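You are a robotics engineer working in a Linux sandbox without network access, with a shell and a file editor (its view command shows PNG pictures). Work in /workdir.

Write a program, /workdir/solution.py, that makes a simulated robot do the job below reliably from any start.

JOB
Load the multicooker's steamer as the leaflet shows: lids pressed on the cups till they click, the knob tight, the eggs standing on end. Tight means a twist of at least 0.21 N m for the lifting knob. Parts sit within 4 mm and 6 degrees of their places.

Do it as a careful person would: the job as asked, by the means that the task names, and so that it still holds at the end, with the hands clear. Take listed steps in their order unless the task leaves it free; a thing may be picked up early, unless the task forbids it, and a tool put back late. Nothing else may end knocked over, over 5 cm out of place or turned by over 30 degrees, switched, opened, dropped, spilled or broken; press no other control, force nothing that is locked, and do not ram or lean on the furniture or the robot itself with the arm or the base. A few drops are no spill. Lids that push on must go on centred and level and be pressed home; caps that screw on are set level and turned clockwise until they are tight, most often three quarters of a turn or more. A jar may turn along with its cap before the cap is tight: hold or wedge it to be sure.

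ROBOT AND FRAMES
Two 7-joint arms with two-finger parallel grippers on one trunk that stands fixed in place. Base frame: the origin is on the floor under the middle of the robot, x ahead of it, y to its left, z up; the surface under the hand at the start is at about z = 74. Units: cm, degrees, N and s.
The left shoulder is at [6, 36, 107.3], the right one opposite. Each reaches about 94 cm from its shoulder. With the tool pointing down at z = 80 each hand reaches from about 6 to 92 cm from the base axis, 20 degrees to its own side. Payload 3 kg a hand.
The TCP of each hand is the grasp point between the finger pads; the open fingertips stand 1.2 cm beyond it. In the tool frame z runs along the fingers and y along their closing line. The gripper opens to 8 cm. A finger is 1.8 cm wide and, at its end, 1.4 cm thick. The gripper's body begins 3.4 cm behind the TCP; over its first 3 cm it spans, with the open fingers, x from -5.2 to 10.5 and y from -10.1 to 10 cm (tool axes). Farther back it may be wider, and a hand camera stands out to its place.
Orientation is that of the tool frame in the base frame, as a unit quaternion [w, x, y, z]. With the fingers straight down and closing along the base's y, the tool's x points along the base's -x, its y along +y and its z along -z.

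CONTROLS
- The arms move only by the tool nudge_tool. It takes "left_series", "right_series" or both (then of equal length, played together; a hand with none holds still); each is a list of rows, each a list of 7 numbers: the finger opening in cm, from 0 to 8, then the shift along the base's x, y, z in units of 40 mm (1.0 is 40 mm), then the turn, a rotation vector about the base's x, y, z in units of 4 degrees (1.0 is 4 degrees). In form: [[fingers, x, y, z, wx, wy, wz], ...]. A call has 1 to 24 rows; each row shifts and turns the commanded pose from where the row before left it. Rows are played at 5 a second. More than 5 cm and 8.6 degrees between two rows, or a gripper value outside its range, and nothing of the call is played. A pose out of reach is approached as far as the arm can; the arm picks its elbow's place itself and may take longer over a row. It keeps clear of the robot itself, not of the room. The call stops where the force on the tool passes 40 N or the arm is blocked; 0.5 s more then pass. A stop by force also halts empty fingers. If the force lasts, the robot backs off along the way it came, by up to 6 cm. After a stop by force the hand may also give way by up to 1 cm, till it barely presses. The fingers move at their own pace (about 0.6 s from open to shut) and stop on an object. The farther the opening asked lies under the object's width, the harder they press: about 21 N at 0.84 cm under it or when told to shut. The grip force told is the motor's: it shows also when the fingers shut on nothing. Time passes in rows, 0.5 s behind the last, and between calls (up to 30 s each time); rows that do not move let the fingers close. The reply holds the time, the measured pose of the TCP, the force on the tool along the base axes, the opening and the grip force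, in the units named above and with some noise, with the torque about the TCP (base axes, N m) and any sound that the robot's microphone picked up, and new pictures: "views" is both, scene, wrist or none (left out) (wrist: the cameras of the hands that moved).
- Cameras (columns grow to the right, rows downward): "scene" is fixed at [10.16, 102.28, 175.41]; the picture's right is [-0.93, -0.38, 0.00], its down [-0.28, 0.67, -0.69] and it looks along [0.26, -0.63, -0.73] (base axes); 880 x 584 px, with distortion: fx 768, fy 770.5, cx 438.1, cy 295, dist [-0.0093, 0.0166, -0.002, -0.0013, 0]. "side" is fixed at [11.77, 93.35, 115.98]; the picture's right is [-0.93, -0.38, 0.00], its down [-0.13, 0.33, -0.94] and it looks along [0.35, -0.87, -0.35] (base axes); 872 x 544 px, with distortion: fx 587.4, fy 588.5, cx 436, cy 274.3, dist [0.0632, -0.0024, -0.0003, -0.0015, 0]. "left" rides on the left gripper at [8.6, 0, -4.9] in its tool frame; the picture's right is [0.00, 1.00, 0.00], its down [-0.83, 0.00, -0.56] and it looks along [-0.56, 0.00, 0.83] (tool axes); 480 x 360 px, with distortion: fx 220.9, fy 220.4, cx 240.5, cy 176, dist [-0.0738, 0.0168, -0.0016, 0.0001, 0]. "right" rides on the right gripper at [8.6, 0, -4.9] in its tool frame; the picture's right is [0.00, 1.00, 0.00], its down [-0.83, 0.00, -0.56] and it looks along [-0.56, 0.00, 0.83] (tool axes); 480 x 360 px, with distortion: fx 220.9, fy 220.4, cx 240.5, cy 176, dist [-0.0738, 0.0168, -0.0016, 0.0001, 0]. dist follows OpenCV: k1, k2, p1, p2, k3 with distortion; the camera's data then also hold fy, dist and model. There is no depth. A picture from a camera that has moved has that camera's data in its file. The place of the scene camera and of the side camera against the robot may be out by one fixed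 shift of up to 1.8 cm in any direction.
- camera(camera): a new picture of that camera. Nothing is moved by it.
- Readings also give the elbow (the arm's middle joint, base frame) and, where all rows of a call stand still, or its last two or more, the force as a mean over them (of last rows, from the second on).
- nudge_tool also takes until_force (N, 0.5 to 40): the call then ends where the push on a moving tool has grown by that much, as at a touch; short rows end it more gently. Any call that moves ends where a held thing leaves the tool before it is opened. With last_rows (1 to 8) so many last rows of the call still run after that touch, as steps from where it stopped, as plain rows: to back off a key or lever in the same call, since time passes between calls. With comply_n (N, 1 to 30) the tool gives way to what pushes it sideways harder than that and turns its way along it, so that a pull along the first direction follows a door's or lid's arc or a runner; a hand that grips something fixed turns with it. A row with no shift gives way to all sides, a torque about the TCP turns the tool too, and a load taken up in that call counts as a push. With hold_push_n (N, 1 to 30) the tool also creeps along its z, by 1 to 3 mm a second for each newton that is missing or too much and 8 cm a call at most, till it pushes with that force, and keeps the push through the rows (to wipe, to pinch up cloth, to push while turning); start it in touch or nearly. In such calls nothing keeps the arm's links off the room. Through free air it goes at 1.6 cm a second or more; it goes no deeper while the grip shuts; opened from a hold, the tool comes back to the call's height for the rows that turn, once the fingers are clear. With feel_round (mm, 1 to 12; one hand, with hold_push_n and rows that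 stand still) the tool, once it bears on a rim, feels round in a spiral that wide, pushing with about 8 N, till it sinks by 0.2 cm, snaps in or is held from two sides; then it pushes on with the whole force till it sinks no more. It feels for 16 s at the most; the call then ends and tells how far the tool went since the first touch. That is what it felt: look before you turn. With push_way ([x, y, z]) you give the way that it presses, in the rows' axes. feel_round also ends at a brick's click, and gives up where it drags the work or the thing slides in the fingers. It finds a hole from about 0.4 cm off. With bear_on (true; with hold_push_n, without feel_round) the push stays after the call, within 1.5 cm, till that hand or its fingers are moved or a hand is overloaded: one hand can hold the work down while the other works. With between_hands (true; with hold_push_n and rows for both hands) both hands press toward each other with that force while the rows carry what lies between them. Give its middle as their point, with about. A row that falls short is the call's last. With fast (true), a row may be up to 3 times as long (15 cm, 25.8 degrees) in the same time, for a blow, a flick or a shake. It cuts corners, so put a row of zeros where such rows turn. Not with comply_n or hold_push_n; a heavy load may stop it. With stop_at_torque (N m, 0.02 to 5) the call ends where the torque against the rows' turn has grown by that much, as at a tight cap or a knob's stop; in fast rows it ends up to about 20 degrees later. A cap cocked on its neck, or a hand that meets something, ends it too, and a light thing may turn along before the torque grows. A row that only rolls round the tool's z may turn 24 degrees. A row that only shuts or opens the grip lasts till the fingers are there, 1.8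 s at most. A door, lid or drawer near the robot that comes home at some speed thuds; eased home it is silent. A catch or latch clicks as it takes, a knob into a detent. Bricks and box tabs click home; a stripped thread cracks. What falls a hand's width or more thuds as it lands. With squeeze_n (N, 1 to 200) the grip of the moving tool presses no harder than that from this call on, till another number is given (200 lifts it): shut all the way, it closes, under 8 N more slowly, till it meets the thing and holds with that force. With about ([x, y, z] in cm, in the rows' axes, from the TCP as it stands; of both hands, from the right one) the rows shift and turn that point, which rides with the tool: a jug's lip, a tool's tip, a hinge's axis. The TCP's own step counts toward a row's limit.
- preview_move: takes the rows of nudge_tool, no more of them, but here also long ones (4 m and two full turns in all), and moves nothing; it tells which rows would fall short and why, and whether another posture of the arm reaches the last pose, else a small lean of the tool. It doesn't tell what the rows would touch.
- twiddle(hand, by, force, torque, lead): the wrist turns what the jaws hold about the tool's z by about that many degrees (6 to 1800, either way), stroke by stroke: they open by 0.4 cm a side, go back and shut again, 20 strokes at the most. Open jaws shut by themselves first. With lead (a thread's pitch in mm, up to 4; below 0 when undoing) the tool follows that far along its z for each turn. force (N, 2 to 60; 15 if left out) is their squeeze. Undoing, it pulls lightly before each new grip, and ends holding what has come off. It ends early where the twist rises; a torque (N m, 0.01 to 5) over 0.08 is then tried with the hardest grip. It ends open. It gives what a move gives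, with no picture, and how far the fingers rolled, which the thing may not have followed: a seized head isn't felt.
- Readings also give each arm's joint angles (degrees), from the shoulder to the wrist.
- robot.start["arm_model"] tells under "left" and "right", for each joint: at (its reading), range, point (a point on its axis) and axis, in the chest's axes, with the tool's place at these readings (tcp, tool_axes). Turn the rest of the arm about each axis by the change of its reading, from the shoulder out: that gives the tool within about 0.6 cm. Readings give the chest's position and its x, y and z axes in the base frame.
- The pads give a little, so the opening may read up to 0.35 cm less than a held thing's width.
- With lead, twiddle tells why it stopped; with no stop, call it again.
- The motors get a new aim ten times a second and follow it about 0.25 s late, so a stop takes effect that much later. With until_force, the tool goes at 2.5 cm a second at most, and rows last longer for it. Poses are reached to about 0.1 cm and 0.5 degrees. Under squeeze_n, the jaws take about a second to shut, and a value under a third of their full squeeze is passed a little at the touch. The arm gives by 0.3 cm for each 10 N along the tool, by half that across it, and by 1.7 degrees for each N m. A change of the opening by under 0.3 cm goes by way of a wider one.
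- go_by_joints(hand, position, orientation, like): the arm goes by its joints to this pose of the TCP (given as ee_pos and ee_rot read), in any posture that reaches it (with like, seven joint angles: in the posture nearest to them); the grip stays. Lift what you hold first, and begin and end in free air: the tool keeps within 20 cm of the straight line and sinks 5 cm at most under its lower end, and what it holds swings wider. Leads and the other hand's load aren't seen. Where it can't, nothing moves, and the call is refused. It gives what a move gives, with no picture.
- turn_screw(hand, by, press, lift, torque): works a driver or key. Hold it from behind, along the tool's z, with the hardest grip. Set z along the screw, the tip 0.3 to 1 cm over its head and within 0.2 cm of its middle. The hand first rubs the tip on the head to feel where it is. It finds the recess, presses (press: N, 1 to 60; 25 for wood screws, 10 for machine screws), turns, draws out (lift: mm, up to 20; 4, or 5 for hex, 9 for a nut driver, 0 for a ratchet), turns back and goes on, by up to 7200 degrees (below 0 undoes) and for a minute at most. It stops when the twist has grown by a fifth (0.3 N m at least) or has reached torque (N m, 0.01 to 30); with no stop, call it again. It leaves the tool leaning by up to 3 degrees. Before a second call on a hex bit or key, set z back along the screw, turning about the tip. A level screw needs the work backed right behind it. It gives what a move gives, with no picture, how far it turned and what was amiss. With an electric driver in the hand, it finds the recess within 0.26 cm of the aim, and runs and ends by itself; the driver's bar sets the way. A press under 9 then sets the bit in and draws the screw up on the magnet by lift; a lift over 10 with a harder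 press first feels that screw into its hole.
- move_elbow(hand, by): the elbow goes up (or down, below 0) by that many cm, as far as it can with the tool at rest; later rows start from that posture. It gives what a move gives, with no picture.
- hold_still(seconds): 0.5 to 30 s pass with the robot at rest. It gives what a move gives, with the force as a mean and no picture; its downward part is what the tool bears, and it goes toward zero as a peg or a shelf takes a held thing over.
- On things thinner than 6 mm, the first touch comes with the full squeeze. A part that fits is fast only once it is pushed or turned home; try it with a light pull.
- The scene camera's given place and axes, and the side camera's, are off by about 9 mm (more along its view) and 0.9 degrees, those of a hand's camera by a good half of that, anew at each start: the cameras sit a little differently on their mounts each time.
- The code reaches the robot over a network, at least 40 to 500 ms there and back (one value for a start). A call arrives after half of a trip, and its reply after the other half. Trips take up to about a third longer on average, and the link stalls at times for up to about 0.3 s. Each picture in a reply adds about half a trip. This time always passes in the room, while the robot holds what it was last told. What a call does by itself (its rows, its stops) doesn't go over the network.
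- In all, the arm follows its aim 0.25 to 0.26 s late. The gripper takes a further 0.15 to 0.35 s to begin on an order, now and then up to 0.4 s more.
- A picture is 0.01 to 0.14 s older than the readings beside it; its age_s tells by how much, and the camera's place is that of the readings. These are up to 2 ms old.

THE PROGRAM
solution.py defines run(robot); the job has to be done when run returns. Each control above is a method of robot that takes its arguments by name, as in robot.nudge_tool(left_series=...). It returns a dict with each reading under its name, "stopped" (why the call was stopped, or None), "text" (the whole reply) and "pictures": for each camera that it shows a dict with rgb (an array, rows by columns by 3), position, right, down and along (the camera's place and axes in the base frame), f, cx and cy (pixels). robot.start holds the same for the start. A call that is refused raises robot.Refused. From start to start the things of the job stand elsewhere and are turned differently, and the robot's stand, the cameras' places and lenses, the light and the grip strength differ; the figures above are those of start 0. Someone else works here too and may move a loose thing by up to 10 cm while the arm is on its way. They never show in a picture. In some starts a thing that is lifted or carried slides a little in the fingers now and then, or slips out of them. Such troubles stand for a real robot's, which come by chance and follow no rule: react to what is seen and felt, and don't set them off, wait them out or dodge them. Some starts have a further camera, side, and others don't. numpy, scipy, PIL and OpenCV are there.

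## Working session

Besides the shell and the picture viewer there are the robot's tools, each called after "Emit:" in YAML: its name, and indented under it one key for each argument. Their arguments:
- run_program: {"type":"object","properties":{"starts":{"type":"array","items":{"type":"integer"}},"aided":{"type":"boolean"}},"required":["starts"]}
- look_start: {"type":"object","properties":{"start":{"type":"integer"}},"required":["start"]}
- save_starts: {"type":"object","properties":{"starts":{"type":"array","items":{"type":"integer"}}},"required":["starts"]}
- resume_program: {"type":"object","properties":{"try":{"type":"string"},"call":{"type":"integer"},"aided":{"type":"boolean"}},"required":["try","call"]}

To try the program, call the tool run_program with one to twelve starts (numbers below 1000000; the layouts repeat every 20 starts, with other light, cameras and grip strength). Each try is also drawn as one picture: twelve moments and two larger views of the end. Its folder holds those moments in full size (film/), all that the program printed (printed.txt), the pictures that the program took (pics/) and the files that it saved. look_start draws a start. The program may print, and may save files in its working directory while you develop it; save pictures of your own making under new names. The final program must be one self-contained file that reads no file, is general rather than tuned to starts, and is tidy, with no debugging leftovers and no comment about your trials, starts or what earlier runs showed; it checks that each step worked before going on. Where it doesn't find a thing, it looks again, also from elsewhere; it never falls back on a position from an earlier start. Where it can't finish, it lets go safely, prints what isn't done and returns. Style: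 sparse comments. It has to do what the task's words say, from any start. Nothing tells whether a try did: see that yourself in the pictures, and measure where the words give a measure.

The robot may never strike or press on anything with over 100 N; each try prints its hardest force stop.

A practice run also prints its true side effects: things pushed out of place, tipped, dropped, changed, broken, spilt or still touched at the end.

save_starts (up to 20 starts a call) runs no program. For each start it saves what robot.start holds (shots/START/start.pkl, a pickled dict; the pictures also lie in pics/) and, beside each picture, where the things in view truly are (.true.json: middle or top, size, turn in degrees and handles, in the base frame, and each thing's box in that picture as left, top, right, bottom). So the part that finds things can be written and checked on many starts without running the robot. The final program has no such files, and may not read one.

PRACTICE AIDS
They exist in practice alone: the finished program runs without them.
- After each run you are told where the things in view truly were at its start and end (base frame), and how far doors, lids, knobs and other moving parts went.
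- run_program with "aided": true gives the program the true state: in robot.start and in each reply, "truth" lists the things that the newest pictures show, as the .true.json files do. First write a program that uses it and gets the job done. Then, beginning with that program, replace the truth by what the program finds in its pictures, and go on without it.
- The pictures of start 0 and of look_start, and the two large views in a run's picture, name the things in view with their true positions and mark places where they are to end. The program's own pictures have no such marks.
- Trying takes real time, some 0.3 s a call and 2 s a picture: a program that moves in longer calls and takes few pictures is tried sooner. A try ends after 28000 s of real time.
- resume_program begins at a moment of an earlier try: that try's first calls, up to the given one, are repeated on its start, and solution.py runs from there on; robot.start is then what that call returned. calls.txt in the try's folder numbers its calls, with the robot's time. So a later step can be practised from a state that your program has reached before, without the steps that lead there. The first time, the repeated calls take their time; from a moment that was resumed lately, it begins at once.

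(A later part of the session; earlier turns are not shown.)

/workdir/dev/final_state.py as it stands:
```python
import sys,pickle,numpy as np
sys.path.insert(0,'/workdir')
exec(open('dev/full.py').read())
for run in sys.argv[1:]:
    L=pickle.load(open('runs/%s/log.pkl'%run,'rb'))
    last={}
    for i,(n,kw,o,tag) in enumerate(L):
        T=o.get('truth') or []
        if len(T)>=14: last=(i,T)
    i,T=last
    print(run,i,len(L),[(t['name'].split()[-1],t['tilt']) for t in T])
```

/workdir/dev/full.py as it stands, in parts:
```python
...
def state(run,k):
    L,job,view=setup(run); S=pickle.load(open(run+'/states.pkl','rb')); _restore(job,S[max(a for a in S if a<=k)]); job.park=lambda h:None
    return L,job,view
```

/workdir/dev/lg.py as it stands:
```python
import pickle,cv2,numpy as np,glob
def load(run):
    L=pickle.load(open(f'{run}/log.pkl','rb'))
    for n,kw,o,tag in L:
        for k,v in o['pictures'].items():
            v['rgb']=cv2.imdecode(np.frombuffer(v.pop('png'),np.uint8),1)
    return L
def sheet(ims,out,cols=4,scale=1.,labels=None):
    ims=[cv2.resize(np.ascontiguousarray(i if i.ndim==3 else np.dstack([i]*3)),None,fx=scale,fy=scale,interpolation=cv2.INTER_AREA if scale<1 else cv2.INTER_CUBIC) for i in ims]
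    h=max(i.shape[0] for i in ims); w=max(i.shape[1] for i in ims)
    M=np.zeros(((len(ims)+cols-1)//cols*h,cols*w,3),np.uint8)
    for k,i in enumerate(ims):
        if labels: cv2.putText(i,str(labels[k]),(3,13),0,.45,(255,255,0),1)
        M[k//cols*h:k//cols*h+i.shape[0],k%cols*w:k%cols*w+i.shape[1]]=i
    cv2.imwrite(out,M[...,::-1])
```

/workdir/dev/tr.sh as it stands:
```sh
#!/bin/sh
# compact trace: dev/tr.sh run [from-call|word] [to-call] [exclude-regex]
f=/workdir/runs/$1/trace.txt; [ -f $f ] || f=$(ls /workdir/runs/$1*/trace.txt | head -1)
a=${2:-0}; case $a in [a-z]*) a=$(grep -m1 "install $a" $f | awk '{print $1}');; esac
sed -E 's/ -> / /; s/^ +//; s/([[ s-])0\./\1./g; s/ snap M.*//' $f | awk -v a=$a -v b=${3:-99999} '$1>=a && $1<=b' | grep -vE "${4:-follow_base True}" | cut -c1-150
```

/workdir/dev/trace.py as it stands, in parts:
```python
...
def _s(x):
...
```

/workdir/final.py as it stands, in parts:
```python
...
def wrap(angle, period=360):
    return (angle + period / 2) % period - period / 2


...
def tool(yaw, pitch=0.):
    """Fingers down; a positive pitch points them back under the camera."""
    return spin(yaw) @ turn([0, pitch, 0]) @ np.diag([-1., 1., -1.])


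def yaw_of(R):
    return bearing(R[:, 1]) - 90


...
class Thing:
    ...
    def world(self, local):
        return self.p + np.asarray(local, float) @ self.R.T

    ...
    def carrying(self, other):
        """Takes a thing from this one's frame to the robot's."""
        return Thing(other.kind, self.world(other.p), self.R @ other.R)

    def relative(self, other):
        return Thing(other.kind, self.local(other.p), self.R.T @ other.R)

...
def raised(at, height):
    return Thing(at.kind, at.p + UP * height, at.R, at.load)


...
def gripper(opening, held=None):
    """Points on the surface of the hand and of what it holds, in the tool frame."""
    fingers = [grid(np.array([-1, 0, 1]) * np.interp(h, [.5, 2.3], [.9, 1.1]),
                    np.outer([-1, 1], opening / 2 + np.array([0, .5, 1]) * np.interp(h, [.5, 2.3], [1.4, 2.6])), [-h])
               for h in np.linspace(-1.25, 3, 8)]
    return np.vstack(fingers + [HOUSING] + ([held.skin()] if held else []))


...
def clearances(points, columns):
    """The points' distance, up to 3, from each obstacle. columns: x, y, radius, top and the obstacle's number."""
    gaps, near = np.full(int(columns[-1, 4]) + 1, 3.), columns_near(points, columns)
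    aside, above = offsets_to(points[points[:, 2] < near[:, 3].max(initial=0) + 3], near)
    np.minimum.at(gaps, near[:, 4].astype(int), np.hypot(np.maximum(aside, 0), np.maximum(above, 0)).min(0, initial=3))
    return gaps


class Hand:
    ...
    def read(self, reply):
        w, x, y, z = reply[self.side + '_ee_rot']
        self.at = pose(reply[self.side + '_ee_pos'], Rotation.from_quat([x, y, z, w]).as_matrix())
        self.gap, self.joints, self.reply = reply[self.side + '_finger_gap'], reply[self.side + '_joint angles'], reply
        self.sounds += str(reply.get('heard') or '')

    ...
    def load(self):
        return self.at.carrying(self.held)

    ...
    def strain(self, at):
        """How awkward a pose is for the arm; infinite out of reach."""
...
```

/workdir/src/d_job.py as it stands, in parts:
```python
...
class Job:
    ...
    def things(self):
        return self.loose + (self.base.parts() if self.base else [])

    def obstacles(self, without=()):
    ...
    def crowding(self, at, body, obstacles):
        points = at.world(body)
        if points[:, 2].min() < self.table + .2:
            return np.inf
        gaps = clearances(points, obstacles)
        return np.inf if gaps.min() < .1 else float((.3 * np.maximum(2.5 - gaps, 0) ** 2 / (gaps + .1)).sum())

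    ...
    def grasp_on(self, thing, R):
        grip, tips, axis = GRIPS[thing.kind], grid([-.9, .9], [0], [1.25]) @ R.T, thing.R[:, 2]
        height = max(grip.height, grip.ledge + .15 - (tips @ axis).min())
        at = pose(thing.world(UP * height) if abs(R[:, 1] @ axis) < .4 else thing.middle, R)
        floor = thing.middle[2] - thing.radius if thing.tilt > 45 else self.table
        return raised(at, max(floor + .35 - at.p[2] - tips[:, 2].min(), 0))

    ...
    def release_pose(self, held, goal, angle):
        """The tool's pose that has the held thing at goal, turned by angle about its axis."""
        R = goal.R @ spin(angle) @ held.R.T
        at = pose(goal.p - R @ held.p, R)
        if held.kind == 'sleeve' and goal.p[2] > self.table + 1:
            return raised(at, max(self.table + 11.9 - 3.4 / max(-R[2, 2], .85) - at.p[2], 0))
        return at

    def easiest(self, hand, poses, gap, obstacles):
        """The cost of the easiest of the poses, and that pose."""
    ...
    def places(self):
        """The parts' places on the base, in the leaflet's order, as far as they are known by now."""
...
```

Emit:
run_program:
  starts: [20,21,22,23,24,25,26,27,28,29,34,36]
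  aided: true

```text
start 20: the program ran to its end; ended at 1362 s after 397 calls; force stops 0; side effects: none; picture: runs/023_start20/film.png
truly, at the start (base frame, cm): steamer base middle [49.8, 4.1, 79.7], turned -41.0 degrees; pudding cup middle [29.7, 19.4, 76.1], turned 39.0 degrees; pudding cup middle [35.5, 52.2, 76.1], turned -6.0 degrees; pudding cup middle [32.2, 40.8, 76.1], turned 28.0 degrees; pudding cup middle [37.1, 30.2, 76.1], turned -125.0 degrees; spacer sleeve middle [54.5, 47.1, 77.4], turned 78.0 degrees; egg rack middle [52.5, 33.6, 75.0], turned -91.0 degrees; brown egg middle [45.6, -18.7, 77.5], turned -91.0 degrees; brown egg middle [45.5, -25.5, 77.5], turned -91.0 degrees; brown egg middle [45.4, -32.3, 77.5], turned -91.0 degrees; brown egg middle [52.4, -18.8, 77.5], turned -91.0 degrees; brown egg middle [52.3, -25.6, 77.5], turned -91.0 degrees; brown egg middle [52.2, -32.4, 77.5], turned -91.0 degrees; cup lid middle [26.5, -12.5, 75.1], turned -19.0 degrees; cup lid middle [28.9, -22.5, 75.1], turned -120.0 degrees; cup lid middle [29.5, 4.5, 75.1], turned 147.0 degrees
truly, at the end (base frame, cm): steamer base middle [49.9, 4.0, 79.7], turned -41.0 degrees; pudding cup middle [55.5, 4.4, 76.5], turned -12.0 degrees; pudding cup middle [49.5, 9.6, 76.5], turned -77.0 degrees; pudding cup middle [44.3, 3.7, 76.5], turned -113.0 degrees; pudding cup middle [50.2, -1.5, 76.5], turned 134.0 degrees; spacer sleeve middle [49.8, 4.0, 79.0], turned 36.0 degrees; egg rack middle [49.8, 4.0, 83.4], turned -101.0 degrees; brown egg middle [51.0, 10.1, 84.2], turned -61.0 degrees; brown egg middle [45.1, 8.1, 84.2], turned -2.0 degrees; brown egg middle [48.6, -2.0, 84.2], turned -61.0 degrees; brown egg middle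 [55.7, 6.1, 84.2], turned -81.0 degrees; brown egg middle [54.5, 0.0, 84.2], turned 169.0 degrees; brown egg middle [44.0, 2.0, 84.2], turned -82.0 degrees; cup lid middle [50.2, -1.5, 79.2], turned -1.0 degrees; cup lid middle [44.3, 3.7, 79.2], turned -71.0 degrees; cup lid middle [55.5, 4.4, 79.2], turned -174.0 degrees
The steamer is loaded.

start 21: the program ran to its end; ended at 1307 s after 415 calls; force stops 0; side effects: none; picture: runs/023_start21/film.png
truly, at the start (base frame, cm): steamer base middle [51.7, 8.8, 79.7], turned -85.0 degrees; pudding cup middle [35.8, 18.8, 76.1], turned 156.0 degrees; pudding cup middle [35.7, 53.8, 76.1], turned 92.0 degrees; pudding cup middle [35.6, 35.6, 76.1], turned 29.0 degrees; pudding cup middle [37.7, 44.7, 76.1], turned -102.0 degrees; spacer sleeve middle [25.9, 34.1, 77.4], turned -28.0 degrees; egg rack middle [55.4, 35.5, 75.0], turned 139.0 degrees; brown egg middle [52.2, -7.8, 77.5], turned -102.0 degrees; brown egg middle [50.9, -14.5, 77.5], turned -102.0 degrees; brown egg middle [49.5, -21.1, 77.5], turned -102.0 degrees; brown egg middle [58.9, -9.2, 77.5], turned -102.0 degrees; brown egg middle [57.5, -15.9, 77.5], turned -102.0 degrees; brown egg middle [56.2, -22.5, 77.5], turned -102.0 degrees; cup lid middle [29.9, -6.7, 75.1], turned -103.0 degrees; cup lid middle [29.3, -18.4, 75.1], turned -109.0 degrees; cup lid middle [33.6, 5.7, 75.1], turned 4.0 degrees
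truly, at the end (base frame, cm): steamer base middle [51.7, 8.8, 79.7], turned -85.0 degrees; pudding cup middle [55.9, 5.2, 76.5], turned 132.0 degrees; pudding cup middle [47.3, 12.3, 76.5], turned 1.0 degrees; pudding cup middle [48.0, 4.4, 76.5], turned -46.0 degrees; pudding cup middle [55.3, 13.0, 76.5], turned 124.0 degrees; spacer sleeve middle [51.7, 8.7, 79.0], turned -52.0 degrees; egg rack middle [51.6, 8.7, 83.4], turned 96.0 degrees; brown egg middle [56.7, 12.3, 84.2], turned -156.0 degrees; brown egg middle [57.3, 6.2, 84.2], turned -96.0 degrees; brown egg middle [52.2, 2.6, 84.2], turned -56.0 degrees; brown egg middle [51.0, 14.9, 84.2], turned -46.0 degrees; brown egg middle [46.0, 11.3, 84.2], turned -156.0 degrees; brown egg middle [46.6, 5.1, 84.2], turned -96.0 degrees; cup lid middle [55.3, 13.0, 79.2], turned -92.0 degrees; cup lid middle [47.3, 12.3, 79.2], turned -34.0 degrees; cup lid middle [55.9, 5.2, 79.2], turned -1.0 degrees
The steamer is loaded.

start 22: the program ran to its end; ended at 1696 s after 561 calls; force stops 1, the hardest at 41 N; side effects: none; picture: runs/023_start22/film.png
truly, at the start (base frame, cm): steamer base middle [49.6, 5.9, 79.7], turned -90.0 degrees; pudding cup middle [40.8, 47.6, 76.1], turned 49.0 degrees; pudding cup middle [31.9, 32.6, 76.1], turned 89.0 degrees; pudding cup middle [33.5, 7.9, 76.1], turned 120.0 degrees; pudding cup middle [33.0, 20.3, 76.1], turned -86.0 degrees; spacer sleeve middle [52.0, 19.3, 77.4], turned 33.0 degrees; egg rack middle [57.5, 38.9, 75.0], turned 81.0 degrees; brown egg middle [52.9, -17.7, 77.5], turned -59.0 degrees; brown egg middle [56.3, -23.5, 77.5], turned -59.0 degrees; brown egg middle [59.8, -29.4, 77.5], turned -59.0 degrees;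 brown egg middle [58.7, -14.2, 77.5], turned -59.0 degrees; brown egg middle [62.2, -20.1, 77.5], turned -59.0 degrees; brown egg middle [65.7, -25.9, 77.5], turned -59.0 degrees; cup lid middle [29.3, -3.8, 75.1], turned -139.0 degrees; cup lid middle [32.3, -16.2, 75.1], turned -72.0 degrees; cup lid middle [40.7, -9.5, 75.1], turned 0.0 degrees
truly, at the end (base frame, cm): steamer base middle [49.7, 6.0, 79.7], turned -90.0 degrees; pudding cup middle [45.8, 9.9, 76.5], turned 29.0 degrees; pudding cup middle [45.8, 2.0, 76.5], turned 89.0 degrees; pudding cup middle [53.7, 9.9, 76.5], turned 141.0 degrees; pudding cup middle [53.6, 2.0, 76.5], turned -138.0 degrees; spacer sleeve middle [49.6, 6.0, 79.0], turned 23.0 degrees; egg rack middle [49.7, 6.0, 83.4], turned 30.0 degrees; brown egg middle [55.1, 9.1, 84.2], turned 21.0 degrees; brown egg middle [55.1, 2.9, 84.2], turned -91.0 degrees; brown egg middle [44.3, 9.1, 84.2], turned -79.0 degrees; brown egg middle [44.4, 2.9, 84.2], turned 147.0 degrees; brown egg middle [49.7, 12.2, 84.2], turned -9.0 degrees; brown egg middle [49.7, -0.2, 84.2], turned -19.0 degrees; cup lid middle [53.6, 2.0, 79.2], turned -89.0 degrees; cup lid middle [45.8, 2.0, 79.2], turned -112.0 degrees; cup lid middle [53.7, 9.9, 79.2], turned 20.0 degrees
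Trying again: the egg slipped out of the fingers.
Trying again: the left arm was stopped on its way.
Trying again: the egg does not sit right.
The steamer is loaded.

start 23: the program ran to its end; ended at 692 s after 186 calls; force stops 0; side effects: none; picture: runs/023_start23/film.png
truly, at the start (base frame, cm): steamer base middle [47.0, 11.1, 79.7], turned 89.0 degrees; pudding cup middle [29.6, 19.1, 76.1], turned -41.0 degrees; pudding cup middle [29.9, 43.7, 76.1], turned 132.0 degrees; pudding cup middle [46.3, 27.9, 76.1], turned 156.0 degrees; pudding cup middle [32.6, 34.8, 76.1], turned -65.0 degrees; spacer sleeve middle [41.0, 44.8, 77.4], turned -139.0 degrees; egg rack middle [61.3, 39.1, 75.0], turned 175.0 degrees; brown egg middle [48.8, -5.2, 77.5], turned -90.0 degrees; brown egg middle [48.9, -12.0, 77.5], turned -90.0 degrees; brown egg middle [48.9, -18.8, 77.5], turned -90.0 degrees; brown egg middle [55.6, -5.2, 77.5], turned -90.0 degrees; brown egg middle [55.7, -12.0, 77.5], turned -90.0 degrees; brown egg middle [55.7, -18.8, 77.5], turned -90.0 degrees; cup lid middle [34.7, -6.8, 75.1], turned 90.0 degrees; cup lid middle [26.7, -14.9, 75.1], turned -103.0 degrees; cup lid middle [31.0, 3.1, 75.1], turned -2.0 degrees
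truly, at the end (base frame, cm): steamer base middle [47.1, 11.0, 79.7], turned 89.0 degrees; pudding cup middle [50.9, 6.9, 76.5], turned -21.0 degrees; pudding cup middle [43.1, 7.0, 76.5], turned 2.0 degrees; pudding cup middle [51.1, 14.9, 76.5], turned -164.0 degrees; pudding cup middle [43.2, 15.0, 76.5], turned -26.0 degrees; spacer sleeve middle [41.0, 44.8, 77.4], turned -139.0 degrees; egg rack middle [61.3, 39.1, 75.0], turned 175.0 degrees; brown egg middle [48.8, -5.2, 77.5], turned -90.0 degrees; brown egg middle [48.9, -12.0, 77.5], turned -90.0 degrees; brown egg middle [48.9, -18.8, 77.5], turned -90.0 degrees; brown egg middle [55.6, -5.2, 77.5], turned -90.0 degrees; brown egg middle [55.7, -12.0, 77.5], turned -90.0 degrees; brown egg middle [55.7, -18.8, 77.5], turned -90.0 degrees; cup lid middle [34.7, -6.8, 75.1], turned 90.0 degrees; cup lid middle [26.7, -14.9, 75.1], turned -103.0 degrees; cup lid middle [51.1, 14.9, 79.2], turned 127.0 degrees
Trying again: the cup did not go into its place.
Trying again: no way was found to move the lid.
Trying again: no way was found to move the lid.
Trying again: no way was found to move the lid.
Trying again: no way was found to move the lid.
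Trying again: no way was found to move the lid.
Trying again: no way was found to move the lid.
Trying again: no way was found to move the lid.
Trying again: no way was found to move the lid.
Trying again: no way was found to move the lid.
Trying again: no way was found to move the lid.
Trying again: no way was found to move the lid.
Trying again: no way was found to move the lid.
Trying again: no way was found to move the lid.
Trying again: no way was found to move the lid.
Trying again: no way was found to move the lid.
Trying again: no way was found to move the lid.
Giving up: the lid could not be put in its place.
Not done: 1 rack(s) not in place, 2 lid(s) not in place, 6 egg(s) not in place, 1 sleeve(s) not in place, 1 knob(s) not in place, knob not tight.

start 24: the program ran to its end; ended at 1333 s after 432 calls; force stops 0; side effects: none; picture: runs/023_start24/film.png
truly, at the start (base frame, cm): steamer base middle [62.6, 9.9, 79.7], turned -155.0 degrees; pudding cup middle [35.7, 17.1, 76.1], turned -151.0 degrees; pudding cup middle [48.8, 29.1, 76.1], turned -145.0 degrees; pudding cup middle [45.2, 17.8, 76.1], turned 61.0 degrees; pudding cup middle [45.0, 48.3, 76.1], turned -118.0 degrees; spacer sleeve middle [42.9, 6.5, 77.4], turned 79.0 degrees; egg rack middle [72.1, 41.1, 75.0], turned 30.0 degrees; brown egg middle [60.2, -11.8, 77.5], turned -82.0 degrees; brown egg middle [61.2, -18.5, 77.5], turned -82.0 degrees; brown egg middle [62.1, -25.3, 77.5], turned -82.0 degrees; brown egg middle [66.9, -10.9, 77.5], turned -82.0 degrees; brown egg middle [67.9, -17.6, 77.5], turned -82.0 degrees; brown egg middle [47.6, -40.3, 76.8], turned -110.0 degrees; cup lid middle [39.3, -13.0, 75.1], turned -101.0 degrees; cup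 lid middle [38.8, -23.5, 75.1], turned -114.0 degrees; cup lid middle [50.1, -11.0, 75.1], turned 55.0 degrees
truly, at the end (base frame, cm): steamer base middle [62.6, 9.8, 79.7], turned -155.0 degrees; pudding cup middle [60.7, 4.5, 76.5], turned 145.0 degrees; pudding cup middle [64.5, 15.1, 76.5], turned 160.0 degrees; pudding cup middle [67.8, 8.0, 76.5], turned 66.0 degrees; pudding cup middle [57.3, 11.8, 76.5], turned -113.0 degrees; spacer sleeve middle [62.6, 9.9, 79.0], turned 75.0 degrees; egg rack middle [62.6, 9.9, 83.4], turned 25.0 degrees; brown egg middle [68.2, 12.5, 84.2], turned -47.0 degrees; brown egg middle [57.5, 13.4, 84.2], turned -37.0 degrees; brown egg middle [62.1, 3.7, 84.2], turned -47.0 degrees; brown egg middle [63.2, 16.1, 84.2], turned -93.0 degrees; brown egg middle [67.7, 6.3, 84.2], turned -177.0 degrees; brown egg middle [57.0, 7.3, 84.2], turned -85.0 degrees; cup lid middle [64.5, 15.1, 79.2], turned 14.0 degrees; cup lid middle [57.3, 11.8, 79.2], turned -129.0 degrees; cup lid middle [67.8, 8.0, 79.2], turned 53.0 degrees
Trying again: the cup slipped out of the fingers.
Trying again: the lid did not go into its place.
The steamer is loaded.

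start 25: the program ran to its end; ended at 1284 s after 433 calls; force stops 0; side effects: none; picture: runs/023_start25/film.png
truly, at the start (base frame, cm): steamer base middle [48.5, 4.7, 79.7], turned -91.0 degrees; pudding cup middle [36.0, 30.1, 76.1], turned 168.0 degrees; pudding cup middle [28.0, 39.1, 76.1], turned 100.0 degrees; pudding cup middle [28.4, 12.9, 76.1], turned 49.0 degrees; pudding cup middle [29.5, 51.4, 76.1], turned -142.0 degrees; spacer sleeve middle [27.1, 27.0, 77.4], turned 93.0 degrees; egg rack middle [51.9, 41.6, 75.0], turned 104.0 degrees; brown egg middle [53.7, -11.5, 77.5], turned -91.0 degrees; brown egg middle [53.5, -18.3, 77.5], turned -91.0 degrees; brown egg middle [53.4, -25.1, 77.5], turned -91.0 degrees; brown egg middle [60.5, -11.6, 77.5], turned -91.0 degrees; brown egg middle [60.3, -18.4, 77.5], turned -91.0 degrees; brown egg middle [57.4, -36.4, 76.8], turned 58.0 degrees; cup lid middle [28.5, -3.1, 75.1], turned -99.0 degrees; cup lid middle [28.9, -20.6, 75.1], turned 95.0 degrees; cup lid middle [33.4, -11.6, 75.1], turned -75.0 degrees
truly, at the end (base frame, cm): steamer base middle [48.4, 4.7, 79.7], turned -91.0 degrees; pudding cup middle [52.2, 0.7, 76.5], turned 96.0 degrees; pudding cup middle [44.4, 0.9, 76.5], turned -42.0 degrees; pudding cup middle [52.4, 8.6, 76.5], turned 38.0 degrees; pudding cup middle [44.6, 8.7, 76.5], turned 7.0 degrees; spacer sleeve middle [48.4, 4.7, 79.0], turned 62.0 degrees; egg rack middle [48.5, 4.7, 83.4], turned 89.0 degrees; brown egg middle [48.6, 10.9, 84.2], turned -52.0 degrees; brown egg middle [53.8, 1.5, 84.2], turned -102.0 degrees; brown egg middle [48.4, -1.5, 84.2], turned -42.0 degrees; brown egg middle [53.9, 7.7, 84.2], turned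 -72.0 degrees; brown egg middle [43.1, 7.9, 84.2], turned -102.0 degrees; brown egg middle [43.0, 1.7, 84.2], turned 77.0 degrees; cup lid middle [52.4, 8.6, 79.2], turned -101.0 degrees; cup lid middle [44.4, 0.9, 79.2], turned 63.0 degrees; cup lid middle [44.6, 8.7, 79.2], turned -17.0 degrees
Trying again: no way was found to move the knob.
Trying again: no way was found to move the knob.
Trying again: no way was found to move the knob.
Trying again: no way was found to move the knob.
Trying again: no way was found to move the knob.
Trying again: no way was found to move the knob.
Trying again: no way was found to move the knob.
Trying again: no way was found to move the knob.
Trying again: no way was found to move the knob.
The steamer is loaded.

start 26: the program ran to its end; ended at 1213 s after 409 calls; force stops 0; side effects: none; picture: runs/023_start26/film.png
truly, at the start (base frame, cm): steamer base middle [60.2, 15.7, 79.7], turned -129.0 degrees; pudding cup middle [45.6, 33.3, 76.1], turned -94.0 degrees; pudding cup middle [37.2, 27.4, 76.1], turned 76.0 degrees; pudding cup middle [41.8, 14.9, 76.1], turned 55.0 degrees; pudding cup middle [37.3, 49.8, 76.1], turned -88.0 degrees; spacer sleeve middle [48.2, 45.0, 77.4], turned -113.0 degrees; egg rack middle [62.7, 45.0, 75.0], turned 13.0 degrees; brown egg middle [57.9, -9.2, 77.5], turned -90.0 degrees; brown egg middle [57.9, -16.0, 77.5], turned -90.0 degrees; brown egg middle [57.9, -22.8, 77.5], turned -90.0 degrees; brown egg middle [64.7, -9.2, 77.5], turned -90.0 degrees; brown egg middle [64.7, -16.0, 77.5], turned -90.0 degrees; brown egg middle [76.8, -26.2, 76.8], turned -111.0 degrees; cup lid middle [48.2, -6.4, 75.1], turned -110.0 degrees; cup lid middle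 [38.0, -11.8, 75.1], turned -63.0 degrees; cup lid middle [34.9, -1.5, 75.1], turned -102.0 degrees
truly, at the end (base frame, cm): steamer base middle [60.2, 15.7, 79.7], turned -129.0 degrees; pudding cup middle [60.8, 10.2, 76.5], turned 167.0 degrees; pudding cup middle [59.6, 21.3, 76.5], turned 57.0 degrees; pudding cup middle [65.7, 16.2, 76.5], turned 77.0 degrees; pudding cup middle [54.6, 15.0, 76.5], turned -127.0 degrees; spacer sleeve middle [60.2, 15.6, 79.0], turned -151.0 degrees; egg rack middle [60.1, 15.7, 83.4], turned -8.0 degrees; brown egg middle [64.0, 20.5, 84.2], turned -18.0 degrees; brown egg middle [66.3, 14.8, 84.2], turned -79.0 degrees; brown egg middle [56.3, 10.8, 84.2], turned -58.0 degrees; brown egg middle [57.9, 21.4, 84.2], turned -49.0 degrees; brown egg middle [54.0, 16.6, 84.2], turned -79.0 degrees; brown egg middle [62.4, 9.9, 84.2], turned -50.0 degrees; cup lid middle [65.7, 16.2, 79.2], turned -78.0 degrees; cup lid middle [59.6, 21.3, 79.2], turned -42.0 degrees; cup lid middle [60.8, 10.2, 79.2], turned -100.0 degrees
The steamer is loaded.

start 27: the program ran to its end; ended at 1262 s after 407 calls; force stops 0; side effects: none; picture: runs/023_start27/film.png
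truly, at the start (base frame, cm): steamer base middle [57.6, 18.2, 79.7], turned 175.0 degrees; pudding cup middle [33.0, 37.3, 76.1], turned 94.0 degrees; pudding cup middle [34.3, 47.0, 76.1], turned -176.0 degrees; pudding cup middle [32.8, 12.4, 76.1], turned -115.0 degrees; pudding cup middle [42.1, 15.5, 76.1], turned 131.0 degrees; spacer sleeve middle [39.2, 34.9, 77.4], turned 110.0 degrees; egg rack middle [55.3, 44.1, 75.0], turned -113.0 degrees; brown egg middle [51.4, -14.5, 77.5], turned -70.0 degrees; brown egg middle [53.7, -20.9, 77.5], turned -70.0 degrees; brown egg middle [56.1, -27.2, 77.5], turned -70.0 degrees; brown egg middle [57.8, -12.1, 77.5], turned -70.0 degrees; brown egg middle [60.1, -18.5, 77.5], turned -70.0 degrees; brown egg middle [62.5, -24.9, 77.5], turned -70.0 degrees; cup lid middle [30.0, -7.1, 75.1], turned -54.0 degrees; cup lid middle [31.9, -19.2, 75.1], turned -69.0 degrees; cup lid middle [39.1, 3.5, 75.1], turned 128.0 degrees
truly, at the end (base frame, cm): steamer base middle [57.6, 18.2, 79.7], turned 174.0 degrees; pudding cup middle [53.2, 14.6, 76.5], turned -11.0 degrees; pudding cup middle [54.0, 22.6, 76.5], turned 148.0 degrees; pudding cup middle [61.1, 14.0, 76.5], turned -121.0 degrees; pudding cup middle [61.8, 21.8, 76.5], turned -175.0 degrees; spacer sleeve middle [57.6, 18.3, 79.0], turned 105.0 degrees; egg rack middle [57.6, 18.2, 83.4], turned -126.0 degrees; brown egg middle [55.0, 23.9, 84.2], turned -45.0 degrees; brown egg middle [63.7, 17.6, 84.2], turned -76.0 degrees; brown egg middle [53.9, 13.2, 84.2], turned -36.0 degrees; brown egg middle [61.2, 23.2, 84.2], turned 64.0 degrees; brown egg middle [51.4, 18.9, 84.2], turned 14.0 degrees; brown egg middle [60.1, 12.6, 84.2], turned -6.0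 degrees; cup lid middle [61.1, 14.0, 79.2], turned -9.0 degrees; cup lid middle [53.2, 14.6, 79.2], turned 5.0 degrees; cup lid middle [61.8, 21.8, 79.2], turned -167.0 degrees
The steamer is loaded.

start 28: the program ran to its end; ended at 1371 s after 475 calls; force stops 1, the hardest at 40 N; side effects: none; picture: runs/023_start28/film.png
truly, at the start (base frame, cm): steamer base middle [54.7, 2.8, 79.7], turned 0.0 degrees; pudding cup middle [38.6, -4.6, 76.1], turned 162.0 degrees; pudding cup middle [30.7, 26.0, 76.1], turned -43.0 degrees; pudding cup middle [34.6, 35.1, 76.1], turned 94.0 degrees; pudding cup middle [41.0, 19.8, 76.1], turned 148.0 degrees; spacer sleeve middle [45.5, 48.3, 77.4], turned 124.0 degrees; egg rack middle [59.2, 33.2, 75.0], turned -159.0 degrees; brown egg middle [54.9, -13.4, 77.5], turned -116.0 degrees; brown egg middle [51.9, -19.5, 77.5], turned -116.0 degrees; brown egg middle [48.9, -25.6, 77.5], turned -116.0 degrees; brown egg middle [61.0, -16.4, 77.5], turned -116.0 degrees; brown egg middle [58.0, -22.5, 77.5], turned -116.0 degrees; brown egg middle [47.7, -38.3, 76.8], turned -11.0 degrees; cup lid middle [29.2, -5.3, 75.1], turned 172.0 degrees; cup lid middle [28.9, -23.9, 75.1], turned -127.0 degrees; cup lid middle [34.6, -13.7, 75.1], turned -78.0 degrees
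truly, at the end (base frame, cm): steamer base middle [54.7, 2.8, 79.7], turned 0.0 degrees; pudding cup middle [58.7, -1.1, 76.5], turned 163.0 degrees; pudding cup middle [50.7, -1.3, 76.5], turned -110.0 degrees; pudding cup middle [50.7, 6.7, 76.5], turned -166.0 degrees; pudding cup middle [58.6, 6.7, 76.5], turned 79.0 degrees; spacer sleeve middle [54.7, 2.8, 79.0], turned 74.0 degrees; egg rack middle [54.7, 2.8, 83.4], turned -180.0 degrees; brown egg middle [57.8, 8.2, 84.2], turned 174.0 degrees; brown egg middle [48.5, 2.7, 84.2], turned -125.0 degrees; brown egg middle [57.8, -2.6, 84.2], turned -55.0 degrees; brown egg middle [51.6, 8.1, 84.2], turned -16.0 degrees; brown egg middle [60.9, 2.8, 84.2], turned -146.0 degrees; brown egg middle [51.6, -2.6, 84.2], turned -49.0 degrees; cup lid middle [58.7, -1.1, 79.2], turned 173.0 degrees; cup lid middle [50.7, 6.7, 79.2], turned -126.0 degrees; cup lid middle [58.6, 6.7, 79.2], turned -61.0 degrees
Trying again: the right arm fell short.
Trying again: the right arm fell short.
Trying again: the right arm fell short.
Trying again: the right arm fell short.
Trying again: the right arm fell short.
Trying again: the right arm fell short.
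Trying again: the left arm was stopped on its way.
The steamer is loaded.

start 29: the program ran to its end; ended at 684 s after 276 calls; force stops 0; side effects: none; picture: runs/023_start29/film.png
truly, at the start (base frame, cm): steamer base middle [54.9, 0.0, 79.7], turned 78.0 degrees; pudding cup middle [38.1, 5.4, 76.1], turned 17.0 degrees; pudding cup middle [26.0, 21.6, 76.1], turned 93.0 degrees; pudding cup middle [34.2, 17.7, 76.1], turned -64.0 degrees; pudding cup middle [40.5, 41.8, 76.1], turned 81.0 degrees; spacer sleeve middle [29.7, 6.5, 77.4], turned -24.0 degrees; egg rack middle [52.6, 25.7, 75.0], turned 102.0 degrees; brown egg middle [53.2, -17.0, 77.5], turned -103.0 degrees; brown egg middle [51.7, -23.6, 77.5], turned -103.0 degrees; brown egg middle [50.1, -30.2, 77.5], turned -103.0 degrees; brown egg middle [59.9, -18.5, 77.5], turned -103.0 degrees; brown egg middle [58.3, -25.2, 77.5], turned -103.0 degrees; brown egg middle [44.4, -40.6, 76.8], turned -94.0 degrees; cup lid middle [36.0, -17.8, 75.1], turned -77.0 degrees; cup lid middle [27.4, -23.2, 75.1], turned -120.0 degrees; cup lid middle [31.8, -5.6, 75.1], turned -19.0 degrees
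truly, at the end (base frame, cm): steamer base middle [54.9, 0.0, 79.7], turned 78.0 degrees; pudding cup middle [59.5, 3.0, 76.5], turned 75.0 degrees; pudding cup middle [50.2, -3.0, 76.5], turned 81.0 degrees; pudding cup middle [57.8, -4.7, 76.5], turned -87.0 degrees; pudding cup middle [51.8, 4.8, 76.5], turned 59.0 degrees; spacer sleeve middle [54.8, 0.1, 79.0], turned -15.0 degrees; egg rack middle [54.9, 0.0, 83.4], turned 78.0 degrees; brown egg middle [53.2, -17.0, 77.5], turned -103.0 degrees; brown egg middle [51.7, -23.6, 77.5], turned -103.0 degrees; brown egg middle [50.1, -30.2, 77.5], turned -103.0 degrees; brown egg middle [59.9, -18.5, 77.5], turned -103.0 degrees; brown egg middle [58.3, -25.2, 77.5], turned -103.0 degrees; brown egg middle [44.4, -40.6, 76.8], turned -94.0 degrees; cup lid middle [57.8, -4.7, 79.2], turned -149.0 degrees; cup lid middle [50.2, -3.0, 79.2], turned -163.0 degrees; cup lid middle [59.5, 3.0, 79.2], turned -23.0 degrees
Trying again: no way was found to move the knob.
Trying again: no way was found to move the knob.
Trying again: no way was found to move the knob.
Trying again: no way was found to move the knob.
Trying again: no way was found to move the knob.
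Trying again: no way was found to move the knob.
Trying again: no way was found to move the knob.
Trying again: no way was found to move the knob.
Trying again: no way was found to move the knob.
Trying again: no way was found to move the knob.
Trying again: no way was found to move the knob.
Trying again: no way was found to move the knob.
Trying again: no way was found to move the knob.
Trying again: no way was found to move the knob.
Trying again: no way was found to move the knob.
Trying again: no way was found to move the knob.
Giving up: the knob could not be put in its place.
Not done: 6 egg(s) not in place, 1 knob(s) not in place, knob not tight.

start 34: the program ran to its end; ended at 1278 s after 407 calls; force stops 0; side effects: none; picture: runs/023_start34/film.png
truly, at the start (base frame, cm): steamer base middle [53.5, 6.4, 79.7], turned 90.0 degrees; pudding cup middle [32.4, 19.7, 76.1], turned 4.0 degrees; pudding cup middle [35.2, 6.7, 76.1], turned 43.0 degrees; pudding cup middle [44.8, 39.9, 76.1], turned -72.0 degrees; pudding cup middle [48.2, 22.8, 76.1], turned -98.0 degrees; spacer sleeve middle [35.6, 31.2, 77.4], turned -15.0 degrees; egg rack middle [62.8, 30.9, 75.0], turned -83.0 degrees; brown egg middle [54.2, -22.9, 77.5], turned -68.0 degrees; brown egg middle [56.8, -29.2, 77.5], turned -68.0 degrees; brown egg middle [59.4, -35.5, 77.5], turned -68.0 degrees; brown egg middle [60.5, -20.4, 77.5], turned -68.0 degrees; brown egg middle [63.1, -26.7, 77.5], turned -68.0 degrees; brown egg middle [65.7, -33.0, 77.5], turned -68.0 degrees; cup lid middle [41.0, -14.8, 75.1], turned 130.0 degrees; cup lid middle [31.6, -17.8, 75.1], turned -99.0 degrees; cup lid middle [31.1, -4.5, 75.1], turned 168.0 degrees
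truly, at the end (base frame, cm): steamer base middle [53.5, 6.3, 79.7], turned 90.0 degrees; pudding cup middle [49.4, 2.4, 76.5], turned -58.0 degrees; pudding cup middle [57.4, 2.4, 76.5], turned 40.0 degrees; pudding cup middle [49.5, 10.3, 76.5], turned -82.0 degrees; pudding cup middle [57.5, 10.2, 76.5], turned -49.0 degrees; spacer sleeve middle [53.5, 6.3, 79.0], turned -46.0 degrees; egg rack middle [53.5, 6.3, 83.4], turned -90.0 degrees; brown egg middle [53.5, 12.5, 84.2], turned 82.0 degrees; brown egg middle [48.1, 9.4, 84.2], turned -38.0 degrees; brown egg middle [53.5, 0.1, 84.2], turned -18.0 degrees; brown egg middle [58.8, 9.4, 84.2], turned -67.0 degrees; brown egg middle [58.8, 3.2, 84.2], turned 178.0 degrees; brown egg middle [48.1, 3.2, 84.2], turned -48.0 degrees; cup lid middle [57.5, 10.2, 79.2], turned 160.0 degrees; cup lid middle [49.5, 10.3, 79.2], turned -39.0 degrees; cup lid middle [57.4, 2.4, 79.2], turned -142.0 degrees
Trying again: the cup slipped out of the fingers.
The steamer is loaded.

start 36: the program ran to its end; ended at 1349 s after 425 calls; force stops 0; side effects: none; picture: runs/023_start36/film.png
truly, at the start (base frame, cm): steamer base middle [60.0, 6.9, 79.7], turned -99.0 degrees; pudding cup middle [40.4, 0.7, 76.1], turned 111.0 degrees; pudding cup middle [32.8, 29.7, 76.1], turned -58.0 degrees; pudding cup middle [42.8, 22.4, 76.1], turned 110.0 degrees; pudding cup middle [35.2, 52.1, 76.1], turned -70.0 degrees; spacer sleeve middle [39.3, 12.9, 77.4], turned 25.0 degrees; egg rack middle [55.8, 44.7, 75.0], turned -170.0 degrees; brown egg middle [51.5, -13.4, 77.5], turned -93.0 degrees; brown egg middle [51.2, -20.1, 77.5], turned -93.0 degrees; brown egg middle [50.9, -26.9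, 77.5], turned -93.0 degrees; brown egg middle [58.3, -13.7, 77.5], turned -93.0 degrees; brown egg middle [58.0, -20.5, 77.5], turned -93.0 degrees; brown egg middle [48.3, -39.9, 76.8], turned -84.0 degrees; cup lid middle [31.2, -2.4, 75.1], turned 5.0 degrees; cup lid middle [33.6, -21.2, 75.1], turned -63.0 degrees; cup lid middle [40.0, -10.6, 75.1], turned -95.0 degrees
truly, at the end (base frame, cm): steamer base middle [62.6, 11.4, 79.7], turned -98.0 degrees; pudding cup middle [65.9, 6.9, 76.5], turned 134.0 degrees; pudding cup middle [58.1, 8.0, 76.5], turned -136.0 degrees; pudding cup middle [67.1, 14.7, 76.5], turned -177.0 degrees; pudding cup middle [59.2, 15.8, 76.5], turned -112.0 degrees; spacer sleeve middle [62.7, 11.4, 79.0], turned 58.0 degrees; egg rack middle [62.7, 11.4, 83.4], turned 142.0 degrees; brown egg middle [68.4, 13.7, 84.2], turned -51.0 degrees; brown egg middle [57.8, 15.2, 84.2], turned -40.0 degrees; brown egg middle [61.8, 5.2, 84.2], turned -61.0 degrees; brown egg middle [63.5, 17.5, 84.2], turned -81.0 degrees; brown egg middle [67.6, 7.6, 84.2], turned -171.0 degrees; brown egg middle [56.9, 9.1, 84.2], turned -59.0 degrees; cup lid middle [65.9, 6.9, 79.2], turned 47.0 degrees; cup lid middle [58.1, 8.0, 79.2], turned 9.0 degrees; cup lid middle [67.1, 14.7, 79.2], turned -23.0 degrees
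Trying again: the sleeve slipped out of the fingers.
The steamer is loaded.
```

```bash
cd /workdir && python3 dev/final_state.py $(cd runs; ls -d 023_*) | sed -E "s/\('(base|cup|sleeve|rack|lid)', 0\),? ?//g"; echo; grep -n -m1 -B12 -A10 "no way" runs/023_start23/trace.txt | cut -c1-160; sed -n 1,12p runs/023_start23/trace.txt | cut -c1-160
```

```text
023_start20 397 398 [('egg', 1), ('egg', 0), ('egg', 0), ('egg', 0), ('egg', 0), ('egg', 1), ]
023_start21 415 416 [('egg', 0), ('egg', 0), ('egg', 0), ('egg', 0), ('egg', 0), ('egg', 0), ]
023_start22 561 562 [('egg', 0), ('egg', 0), ('egg', 0), ('egg', 2), ('egg', 0), ('egg', 4), ]
023_start23 186 187 [('egg', 0), ('egg', 0), ('egg', 0), ('egg', 0), ('egg', 0), ('egg', 0), ]
023_start24 432 433 [('egg', 1), ('egg', 0), ('egg', 0), ('egg', 0), ('egg', 0), ('egg', 0), ]
023_start25 433 434 [('egg', 0), ('egg', 0), ('egg', 0), ('egg', 1), ('egg', 0), ('egg', 0), ]
023_start26 409 410 [('egg', 0), ('egg', 0), ('egg', 0), ('egg', 0), ('egg', 0), ('egg', 0), ]
023_start27 407 408 [('egg', 0), ('egg', 0), ('egg', 0), ('egg', 1), ('egg', 0), ('egg', 0), ]
023_start28 475 476 [('egg', 0), ('egg', 0), ('egg', 0), ('egg', 0), ('egg', 0), ('egg', 3), ]
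023_start29 276 277 [('egg', 0), ('egg', 0), ('egg', 0), ('egg', 0), ('egg', 0), ('egg', 0), ]
023_start34 407 408 [('egg', 0), ('egg', 0), ('egg', 0), ('egg', 0), ('egg', 0), ('egg', 0), ]
023_start36 425 426 [('egg', 0), ('egg', 0), ('egg', 0), ('egg', 0), ('egg', 0), ('egg', 3), ]

5 locate -> base x1 base[46.51 10.85 74.00] y88.8 s0.67 ERR[-0.49 -0.25 0.00] T0 y-0.2 cpu5
5 locate -> base x1 base[47.08 10.66 74.00] y88.9 s0.66 ERR[0.08 -0.44 0.00] T0 y-0.1 cpu5
 7 take_posture -> right
28 calibrate -> None base[47.03 11.10 74.00] y88.8 ERR[0.03 -0.00 0.00] T0 y-0.2 [-0.42  0.54 -0.03  0.07  0.89  0.46] [ 0.19 -0.09 -0.27  0.07 -0.05  0.35] cpu
28 locate -> rack x1 rack[61.33 39.03 74.00] y54.7 s0.88 ERR[0.03 -0.07 0.00] T0 y-0.3 cpu10
28 locate -> cup x4 cup[46.28 27.82 74.00] s0.74 ERR[-0.02 -0.08 0.00] T0 cpu3
28 locate -> lid x4 lid[38.47 -15.13 74.00] s0.81
28 locate -> egg x6 egg[55.75 -18.86 74.67] s0.84 ERR[0.05 -0.06 0.01] T0 cpu10
28 locate -> sleeve x1 sleeve[41.12 44.79 74.00] s0.76 ERR[0.12 -0.01 0.00] T0 cpu5
28 locate -> knob x1 knob[36.32 -25.87 74.00] s0.64 cpu5
28 install cup 84s
 31 route -> Plan(0.7 left cup grasp<46 28 78 y-20 p0> release<51 15 78 y19 p0>)
```

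```bash
cd /workdir && for r in 25 29; do echo == $r; grep -h "locate -> knob" runs/023_start$r/trace.txt | head -3;  dev/tr.sh 023_start$r knob | head -32; done
```

```text
== 25
26 locate -> knob x1 knob[27.41 -35.89 74.04] s0.68 cpu5
216 follow_base False s.56 ERR[-.05 -.07 .04] T0 y-.1
216 examine 1v rack[48.50 4.66 82.39] t0.1 y89.0 s.69 off[.05 .03 -.05] ERR[.00 -.04 -.01] T0 y-.0
216 install knob 561s
217 route None
218 route None
219 route None
219 review 
226 route None
227 route None
228 route None
228 review 
234 route None
235 route None
236 route None
236 review 
242 route Plan(3.3 left knob grasp<27 -36 78 y-80 p0> release<48 5 88 y-51 p0>)
245 spot knob[27.36 -35.87 74.04] s.47
249 pick knob[.05 .01 3.71] t179.7 gap 3.11
253 check_grip knob[.07 .01 3.64] t179.7
260 twiddle [(None, 1080.0), (None, 930.0), ('the twist at the wrist rose to the torque asked for', 135.0)]
262 screw_on True off[-.16 .07 .19]  M-.07
265 examine 1v knob[48.36 4.83 84.47] t0.9 s.62 off[-.06 .06 .03]
265 install egg 842s
267 route Plan(4.0 right egg grasp<60 -12 78 y40 p0> release<54 8 85 y59 p0>) cpu9
269 spot egg[60.43 -11.64 74.71] s.71 ERR[-.07 -.04 .05] T0
274 pick egg[.03 .01 3.45] t179.9 gap 4.30
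277 check_grip egg[-.00 .02 3.47] t179.9 ERR[-.07 .01 .04] T1
280 seat True off[-.02 -.04 .01]  M0.01
283 examine 1v egg[53.86 7.68 81.36] t0.3 s.73 off[-.02 -.06 -.03] ERR[-.05 -.02 .00] T1
289 examine 3v egg[53.99 7.71 81.37] t2.7 s.78 off[-.00 -.04 -.02] ERR[-.04 -.01 .01] T1
289 install egg 910s
292 take_posture right
== 29
26 locate -> knob x1 knob[26.48 -37.54 73.97] s0.72 cpu3
229 follow_base False s.58 ERR[-.01 .01 -.03] T0 y-.3
229 examine 1v rack[54.88 -.04 82.36] t0.1 y78.1 s.64 off[-.00 -.05 -.01] ERR[-.02 -.04 -.04] T0 y0.1
229 install knob 559s
230 route None
231 route None
232 route None
232 review 
239 route None
240 route None
241 route None
241 review 
247 route None
248 route None
249 route None
249 review 
255 take_posture left
257 route None
258 route None
259 route None
259 review 
266 take_posture right
267 route None
268 route None
269 route None
269 review 
275 route None
275 install RAISED Mishap('the knob could not be put in its place')
275 finish 
```

```bash
cd /workdir && dev/tr.sh 023_start23 28 175 "follow_base True|examine|spot" | head -70; python3 - <<'E'
exec(open('dev/full.py').read())
for run,ks in (('runs/023_start29',(230,239,257,267)),('runs/023_start25',(217,242))):
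    L=load(run)
    for k in ks: print(run,k,L[k][0],list(L[k][1]),L[k][2]['text'][:700])
E
```

```text
28 calibrate None base[47.03 11.10 74.00] y88.8 ERR[.03 -.00 .00] T0 y-.2 [-.42  .54 -.03  .07  .89  .46] [ .19 -.09 -.27  .07 -.05  .35] cpu4
28 locate rack x1 rack[61.33 39.03 74.00] y54.7 s.88 ERR[.03 -.07 .00] T0 y-.3 cpu10
28 locate cup x4 cup[46.28 27.82 74.00] s.74 ERR[-.02 -.08 .00] T0 cpu3
28 locate lid x4 lid[38.47 -15.13 74.00] s.81
28 locate egg x6 egg[55.75 -18.86 74.67] s.84 ERR[.05 -.06 .01] T0 cpu10
28 locate sleeve x1 sleeve[41.12 44.79 74.00] s.76 ERR[.12 -.01 .00] T0 cpu5
28 locate knob x1 knob[36.32 -25.87 74.00] s.64 cpu5
28 install cup 84s
31 route Plan(0.7 left cup grasp<46 28 78 y-20 p0> release<51 15 78 y19 p0>)
37 pick cup[.13 -.00 3.75] t179.8 gap 5.24
40 check_grip cup[.13 -.02 3.76] t179.8 ERR[-.07 -.07 -.10] T0
44 seat True off[.04 .00 -.04]  M0.02
47 install cup 154s
49 take_posture left
50 route Plan(2.0 right cup grasp<30 19 78 y80 p0> release<51 7 78 y99 p0>)
58 pick cup[.05 .00 3.76] t179.9 gap 5.29
61 check_grip cup[.03 .01 3.78] t179.8 ERR[.00 -.07 -.03] T0
64 seat True off[-.04 -.05 -.04]  M0.02
67 install cup 205s
68 route Plan(5.0 right cup grasp<33 35 78 y80 p0> release<43 15 78 y129 p0>)
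75 pick cup[.11 .01 3.76] t179.6 gap 5.27
78 check_grip cup[.10 .02 3.78] t179.7 ERR[.06 .00 -.04] T0
82 seat True off[.05 .04 -.02]  M-.02
85 install cup 242s
88 take_posture right
89 route Plan(5.2 left cup grasp<30 44 78 y20 p22> release<43 7 78 y-91 p22>)
96 pick cup[-1.48 .00 3.42] t158.0 gap 5.28
100 check_grip cup[-1.66 .01 4.83] t167.1 ERR[-.05 .35 .29] T1
102 check_grip cup[-1.67 .01 4.84] t167.1 ERR[-.01 .31 .27] T9
107 feel_round stopped in row 3 (left hand): it sank and bears again, or is held from two sides; the commanded pose is now the measured one
108 check_grip cup[-1.68 .01 4.80] t166.9 ERR[.04 .47 .05] T18
108 seat False off[.20 .52 .62]  M-.01
111 check_grip cup[-3.25 .01 4.85] t154.1 ERR[-.16 -.47 -.40] T18
113 check_grip cup[-3.27 .01 4.87] t154.2 ERR[-.16 -.38 -.56] T5
119 seat True off[-.01 -.35 -.38]  M-.01
122 install lid 342s
123 route Plan(3.1 left lid grasp<31 3 76 y-110 p0> release<51 15 80 y19 p0>) cpu5
130 pick lid[.04 -.00 2.18] t179.8 gap 1.60
134 check_grip lid[.01 -.01 2.17] t179.9 ERR[.01 -.00 .01] T0
137 press_lid True off[-.05 -.02 -.08]
140 install lid 385s
141 route Plan(6.6 left lid grasp<38 -15 76 y-170 p0> release<51 7 80 y-21 p0>) cpu3
150 pick lid[-.05 .00 2.21] t179.6 gap 1.63
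155 check_grip lid[-.07 -.01 2.19] t179.6
158 press_lid True off[.00 .02 -.06]
161 install lid 439s
161 route None cpu11
163 route None cpu17
163 route None cpu15
163 review 
168 route None cpu22
168 route None cpu22
168 route None cpu14
168 review 
172 route None cpu16
172 route None cpu16
172 route None cpu13
172 review 
runs/023_start29 230 preview_move ['left_series'] left hand would fall short: row 4, 5, 6, 7, 8, 10, 11, 12, 13 (row 4: the arm would meet the other arm; short by 2.0 cm and 1.0 degrees; another posture of the arm reaches the last pose)
runs/023_start29 239 preview_move ['left_series'] left hand would fall short: row 4, 5, 6, 10, 11, 12 (row 4: the arm would meet the other arm; short by 1.1 cm and 1.0 degrees; another posture of the arm reaches the last pose)
runs/023_start29 257 preview_move ['left_series'] left hand would fall short: row 4 (row 4: the arm would meet the other arm; short by 3.6 cm and 4.0 degrees; another posture of the arm reaches the last pose)
runs/023_start29 267 preview_move ['left_series'] left hand would fall short: row 4, 5, 6, 7, 8, 9, 10, 11, 12 (row 4: the arm would meet the other arm; short by 4.3 cm and 4.0 degrees; another posture of the arm reaches the last pose)
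runs/023_start25 217 preview_move ['left_series'] left hand would fall short: row 4, 5, 10, 11, 12 (row 4: the arm would meet the other arm; short by 1.0 cm and 1.0 degrees; another posture of the arm reaches the last pose)
runs/023_start25 242 preview_move ['left_series'] every row is in reach
```

```bash
cd /workdir && cat > dev/t34.py <<'E'
exec(open('dev/full.py').read())
L,job,view=state('runs/023_start23',161)
print([_s(t) for t in job.things() if t.kind in('lid','cup')])
place=job.places()[0]; goal=job.base.carrying(place); print(_s(goal))
for th in [t for t in job.loose if t.kind=='lid']:
    obst=job.obstacles([th])
    for hand in job.hands:
      for pitch in (0,8,-8,15,-15,22,-22,30,-30):
        gs=[job.grasp_on(th,tool(y,pitch)) for y in range(0,360,10)]
        c,g=job.easiest(hand,gs,4,obst)
        if g:
            held=g.relative(th)
            poses=[job.release_pose(held,goal,a) for a in np.arange(0,360,10)]
            st=[max(hand.strain(p),hand.strain(raised(p,11))) for p in poses]; cr=[job.crowding(p,gripper(2.4),obst) for p in poses]
            print(_s(th),hand.side,pitch,round(c,1),'strain ok',np.isfinite(st).sum(),'room ok',np.isfinite(cr).sum(),'both',np.isfinite(np.add(st,cr)).sum(), [int(wrap(yaw_of(p.R))) for p,c in zip(poses,cr) if np.isfinite(c)])
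E
python3 dev/t34.py | cut -c1-200 | head -24
```

```text
['lid[26.69 -14.96 74.00] s0.82', 'lid[34.68 -6.89 74.00] s0.81', 'cup[51.15 14.80 74.40]', 'cup[50.92 6.83 74.40]', 'cup[43.26 14.97 74.40]', 'cup[42.85 6.99 74.40]', 'lid[51.15 14.80 78.10]', 'lid[5
lid[43.26 14.97 78.10]
```

```bash
cd /workdir && cat >> dev/t34.py <<'E'
print('tray',job.tray.p,yaw_of(job.tray.R),'leaflet',job.leaflet.p,yaw_of(job.leaflet.R))
print([_s(t) for t in job.loose])
th=[t for t in job.loose if t.kind=='lid'][1]
print(clearances(job.grasp_on(th,tool(0)).world(gripper(4)),job.obstacles([th])))
ims=[]
for k in range(1,6):
    o=L[k][2]
    for s in o['pictures']: ims.append(o['pictures'][s]['rgb'])
from PIL import Image
Image.fromarray(np.vstack([np.hstack(ims[0::2]),np.hstack(ims[1::2])])).resize((1440,540)).save('view/e34.png')
E
python3 dev/t34.py | tail -n 4 | cut -c1-900
```

```text
lid[43.26 14.97 78.10]
tray [ 52. -12.  74.] 90.0 leaflet [ 14. -27.  74.] -2.0
['rack[61.33 39.03 74.00] y54.7 s0.88', 'lid[26.69 -14.96 74.00] s0.82', 'lid[34.68 -6.89 74.00] s0.81', 'egg[48.92 -12.13 74.67] s0.90', 'egg[48.85 -5.30 74.67] s0.90', 'egg[48.97 -18.92 74.67] s0.89', 'egg[55.71 -12.07 74.67] s0.86', 'egg[55.65 -5.24 74.67] s0.86', 'egg[55.75 -18.86 74.67] s0.84', 'sleeve[41.12 44.79 74.00] s0.76', 'knob[36.32 -25.87 74.00] s0.64']
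[3. 3. 3. 3. 3. 3. 3. 3. 3. 3. 3. 3. 3. 3. 3. 3. 3. 3. 3. 0.]
```

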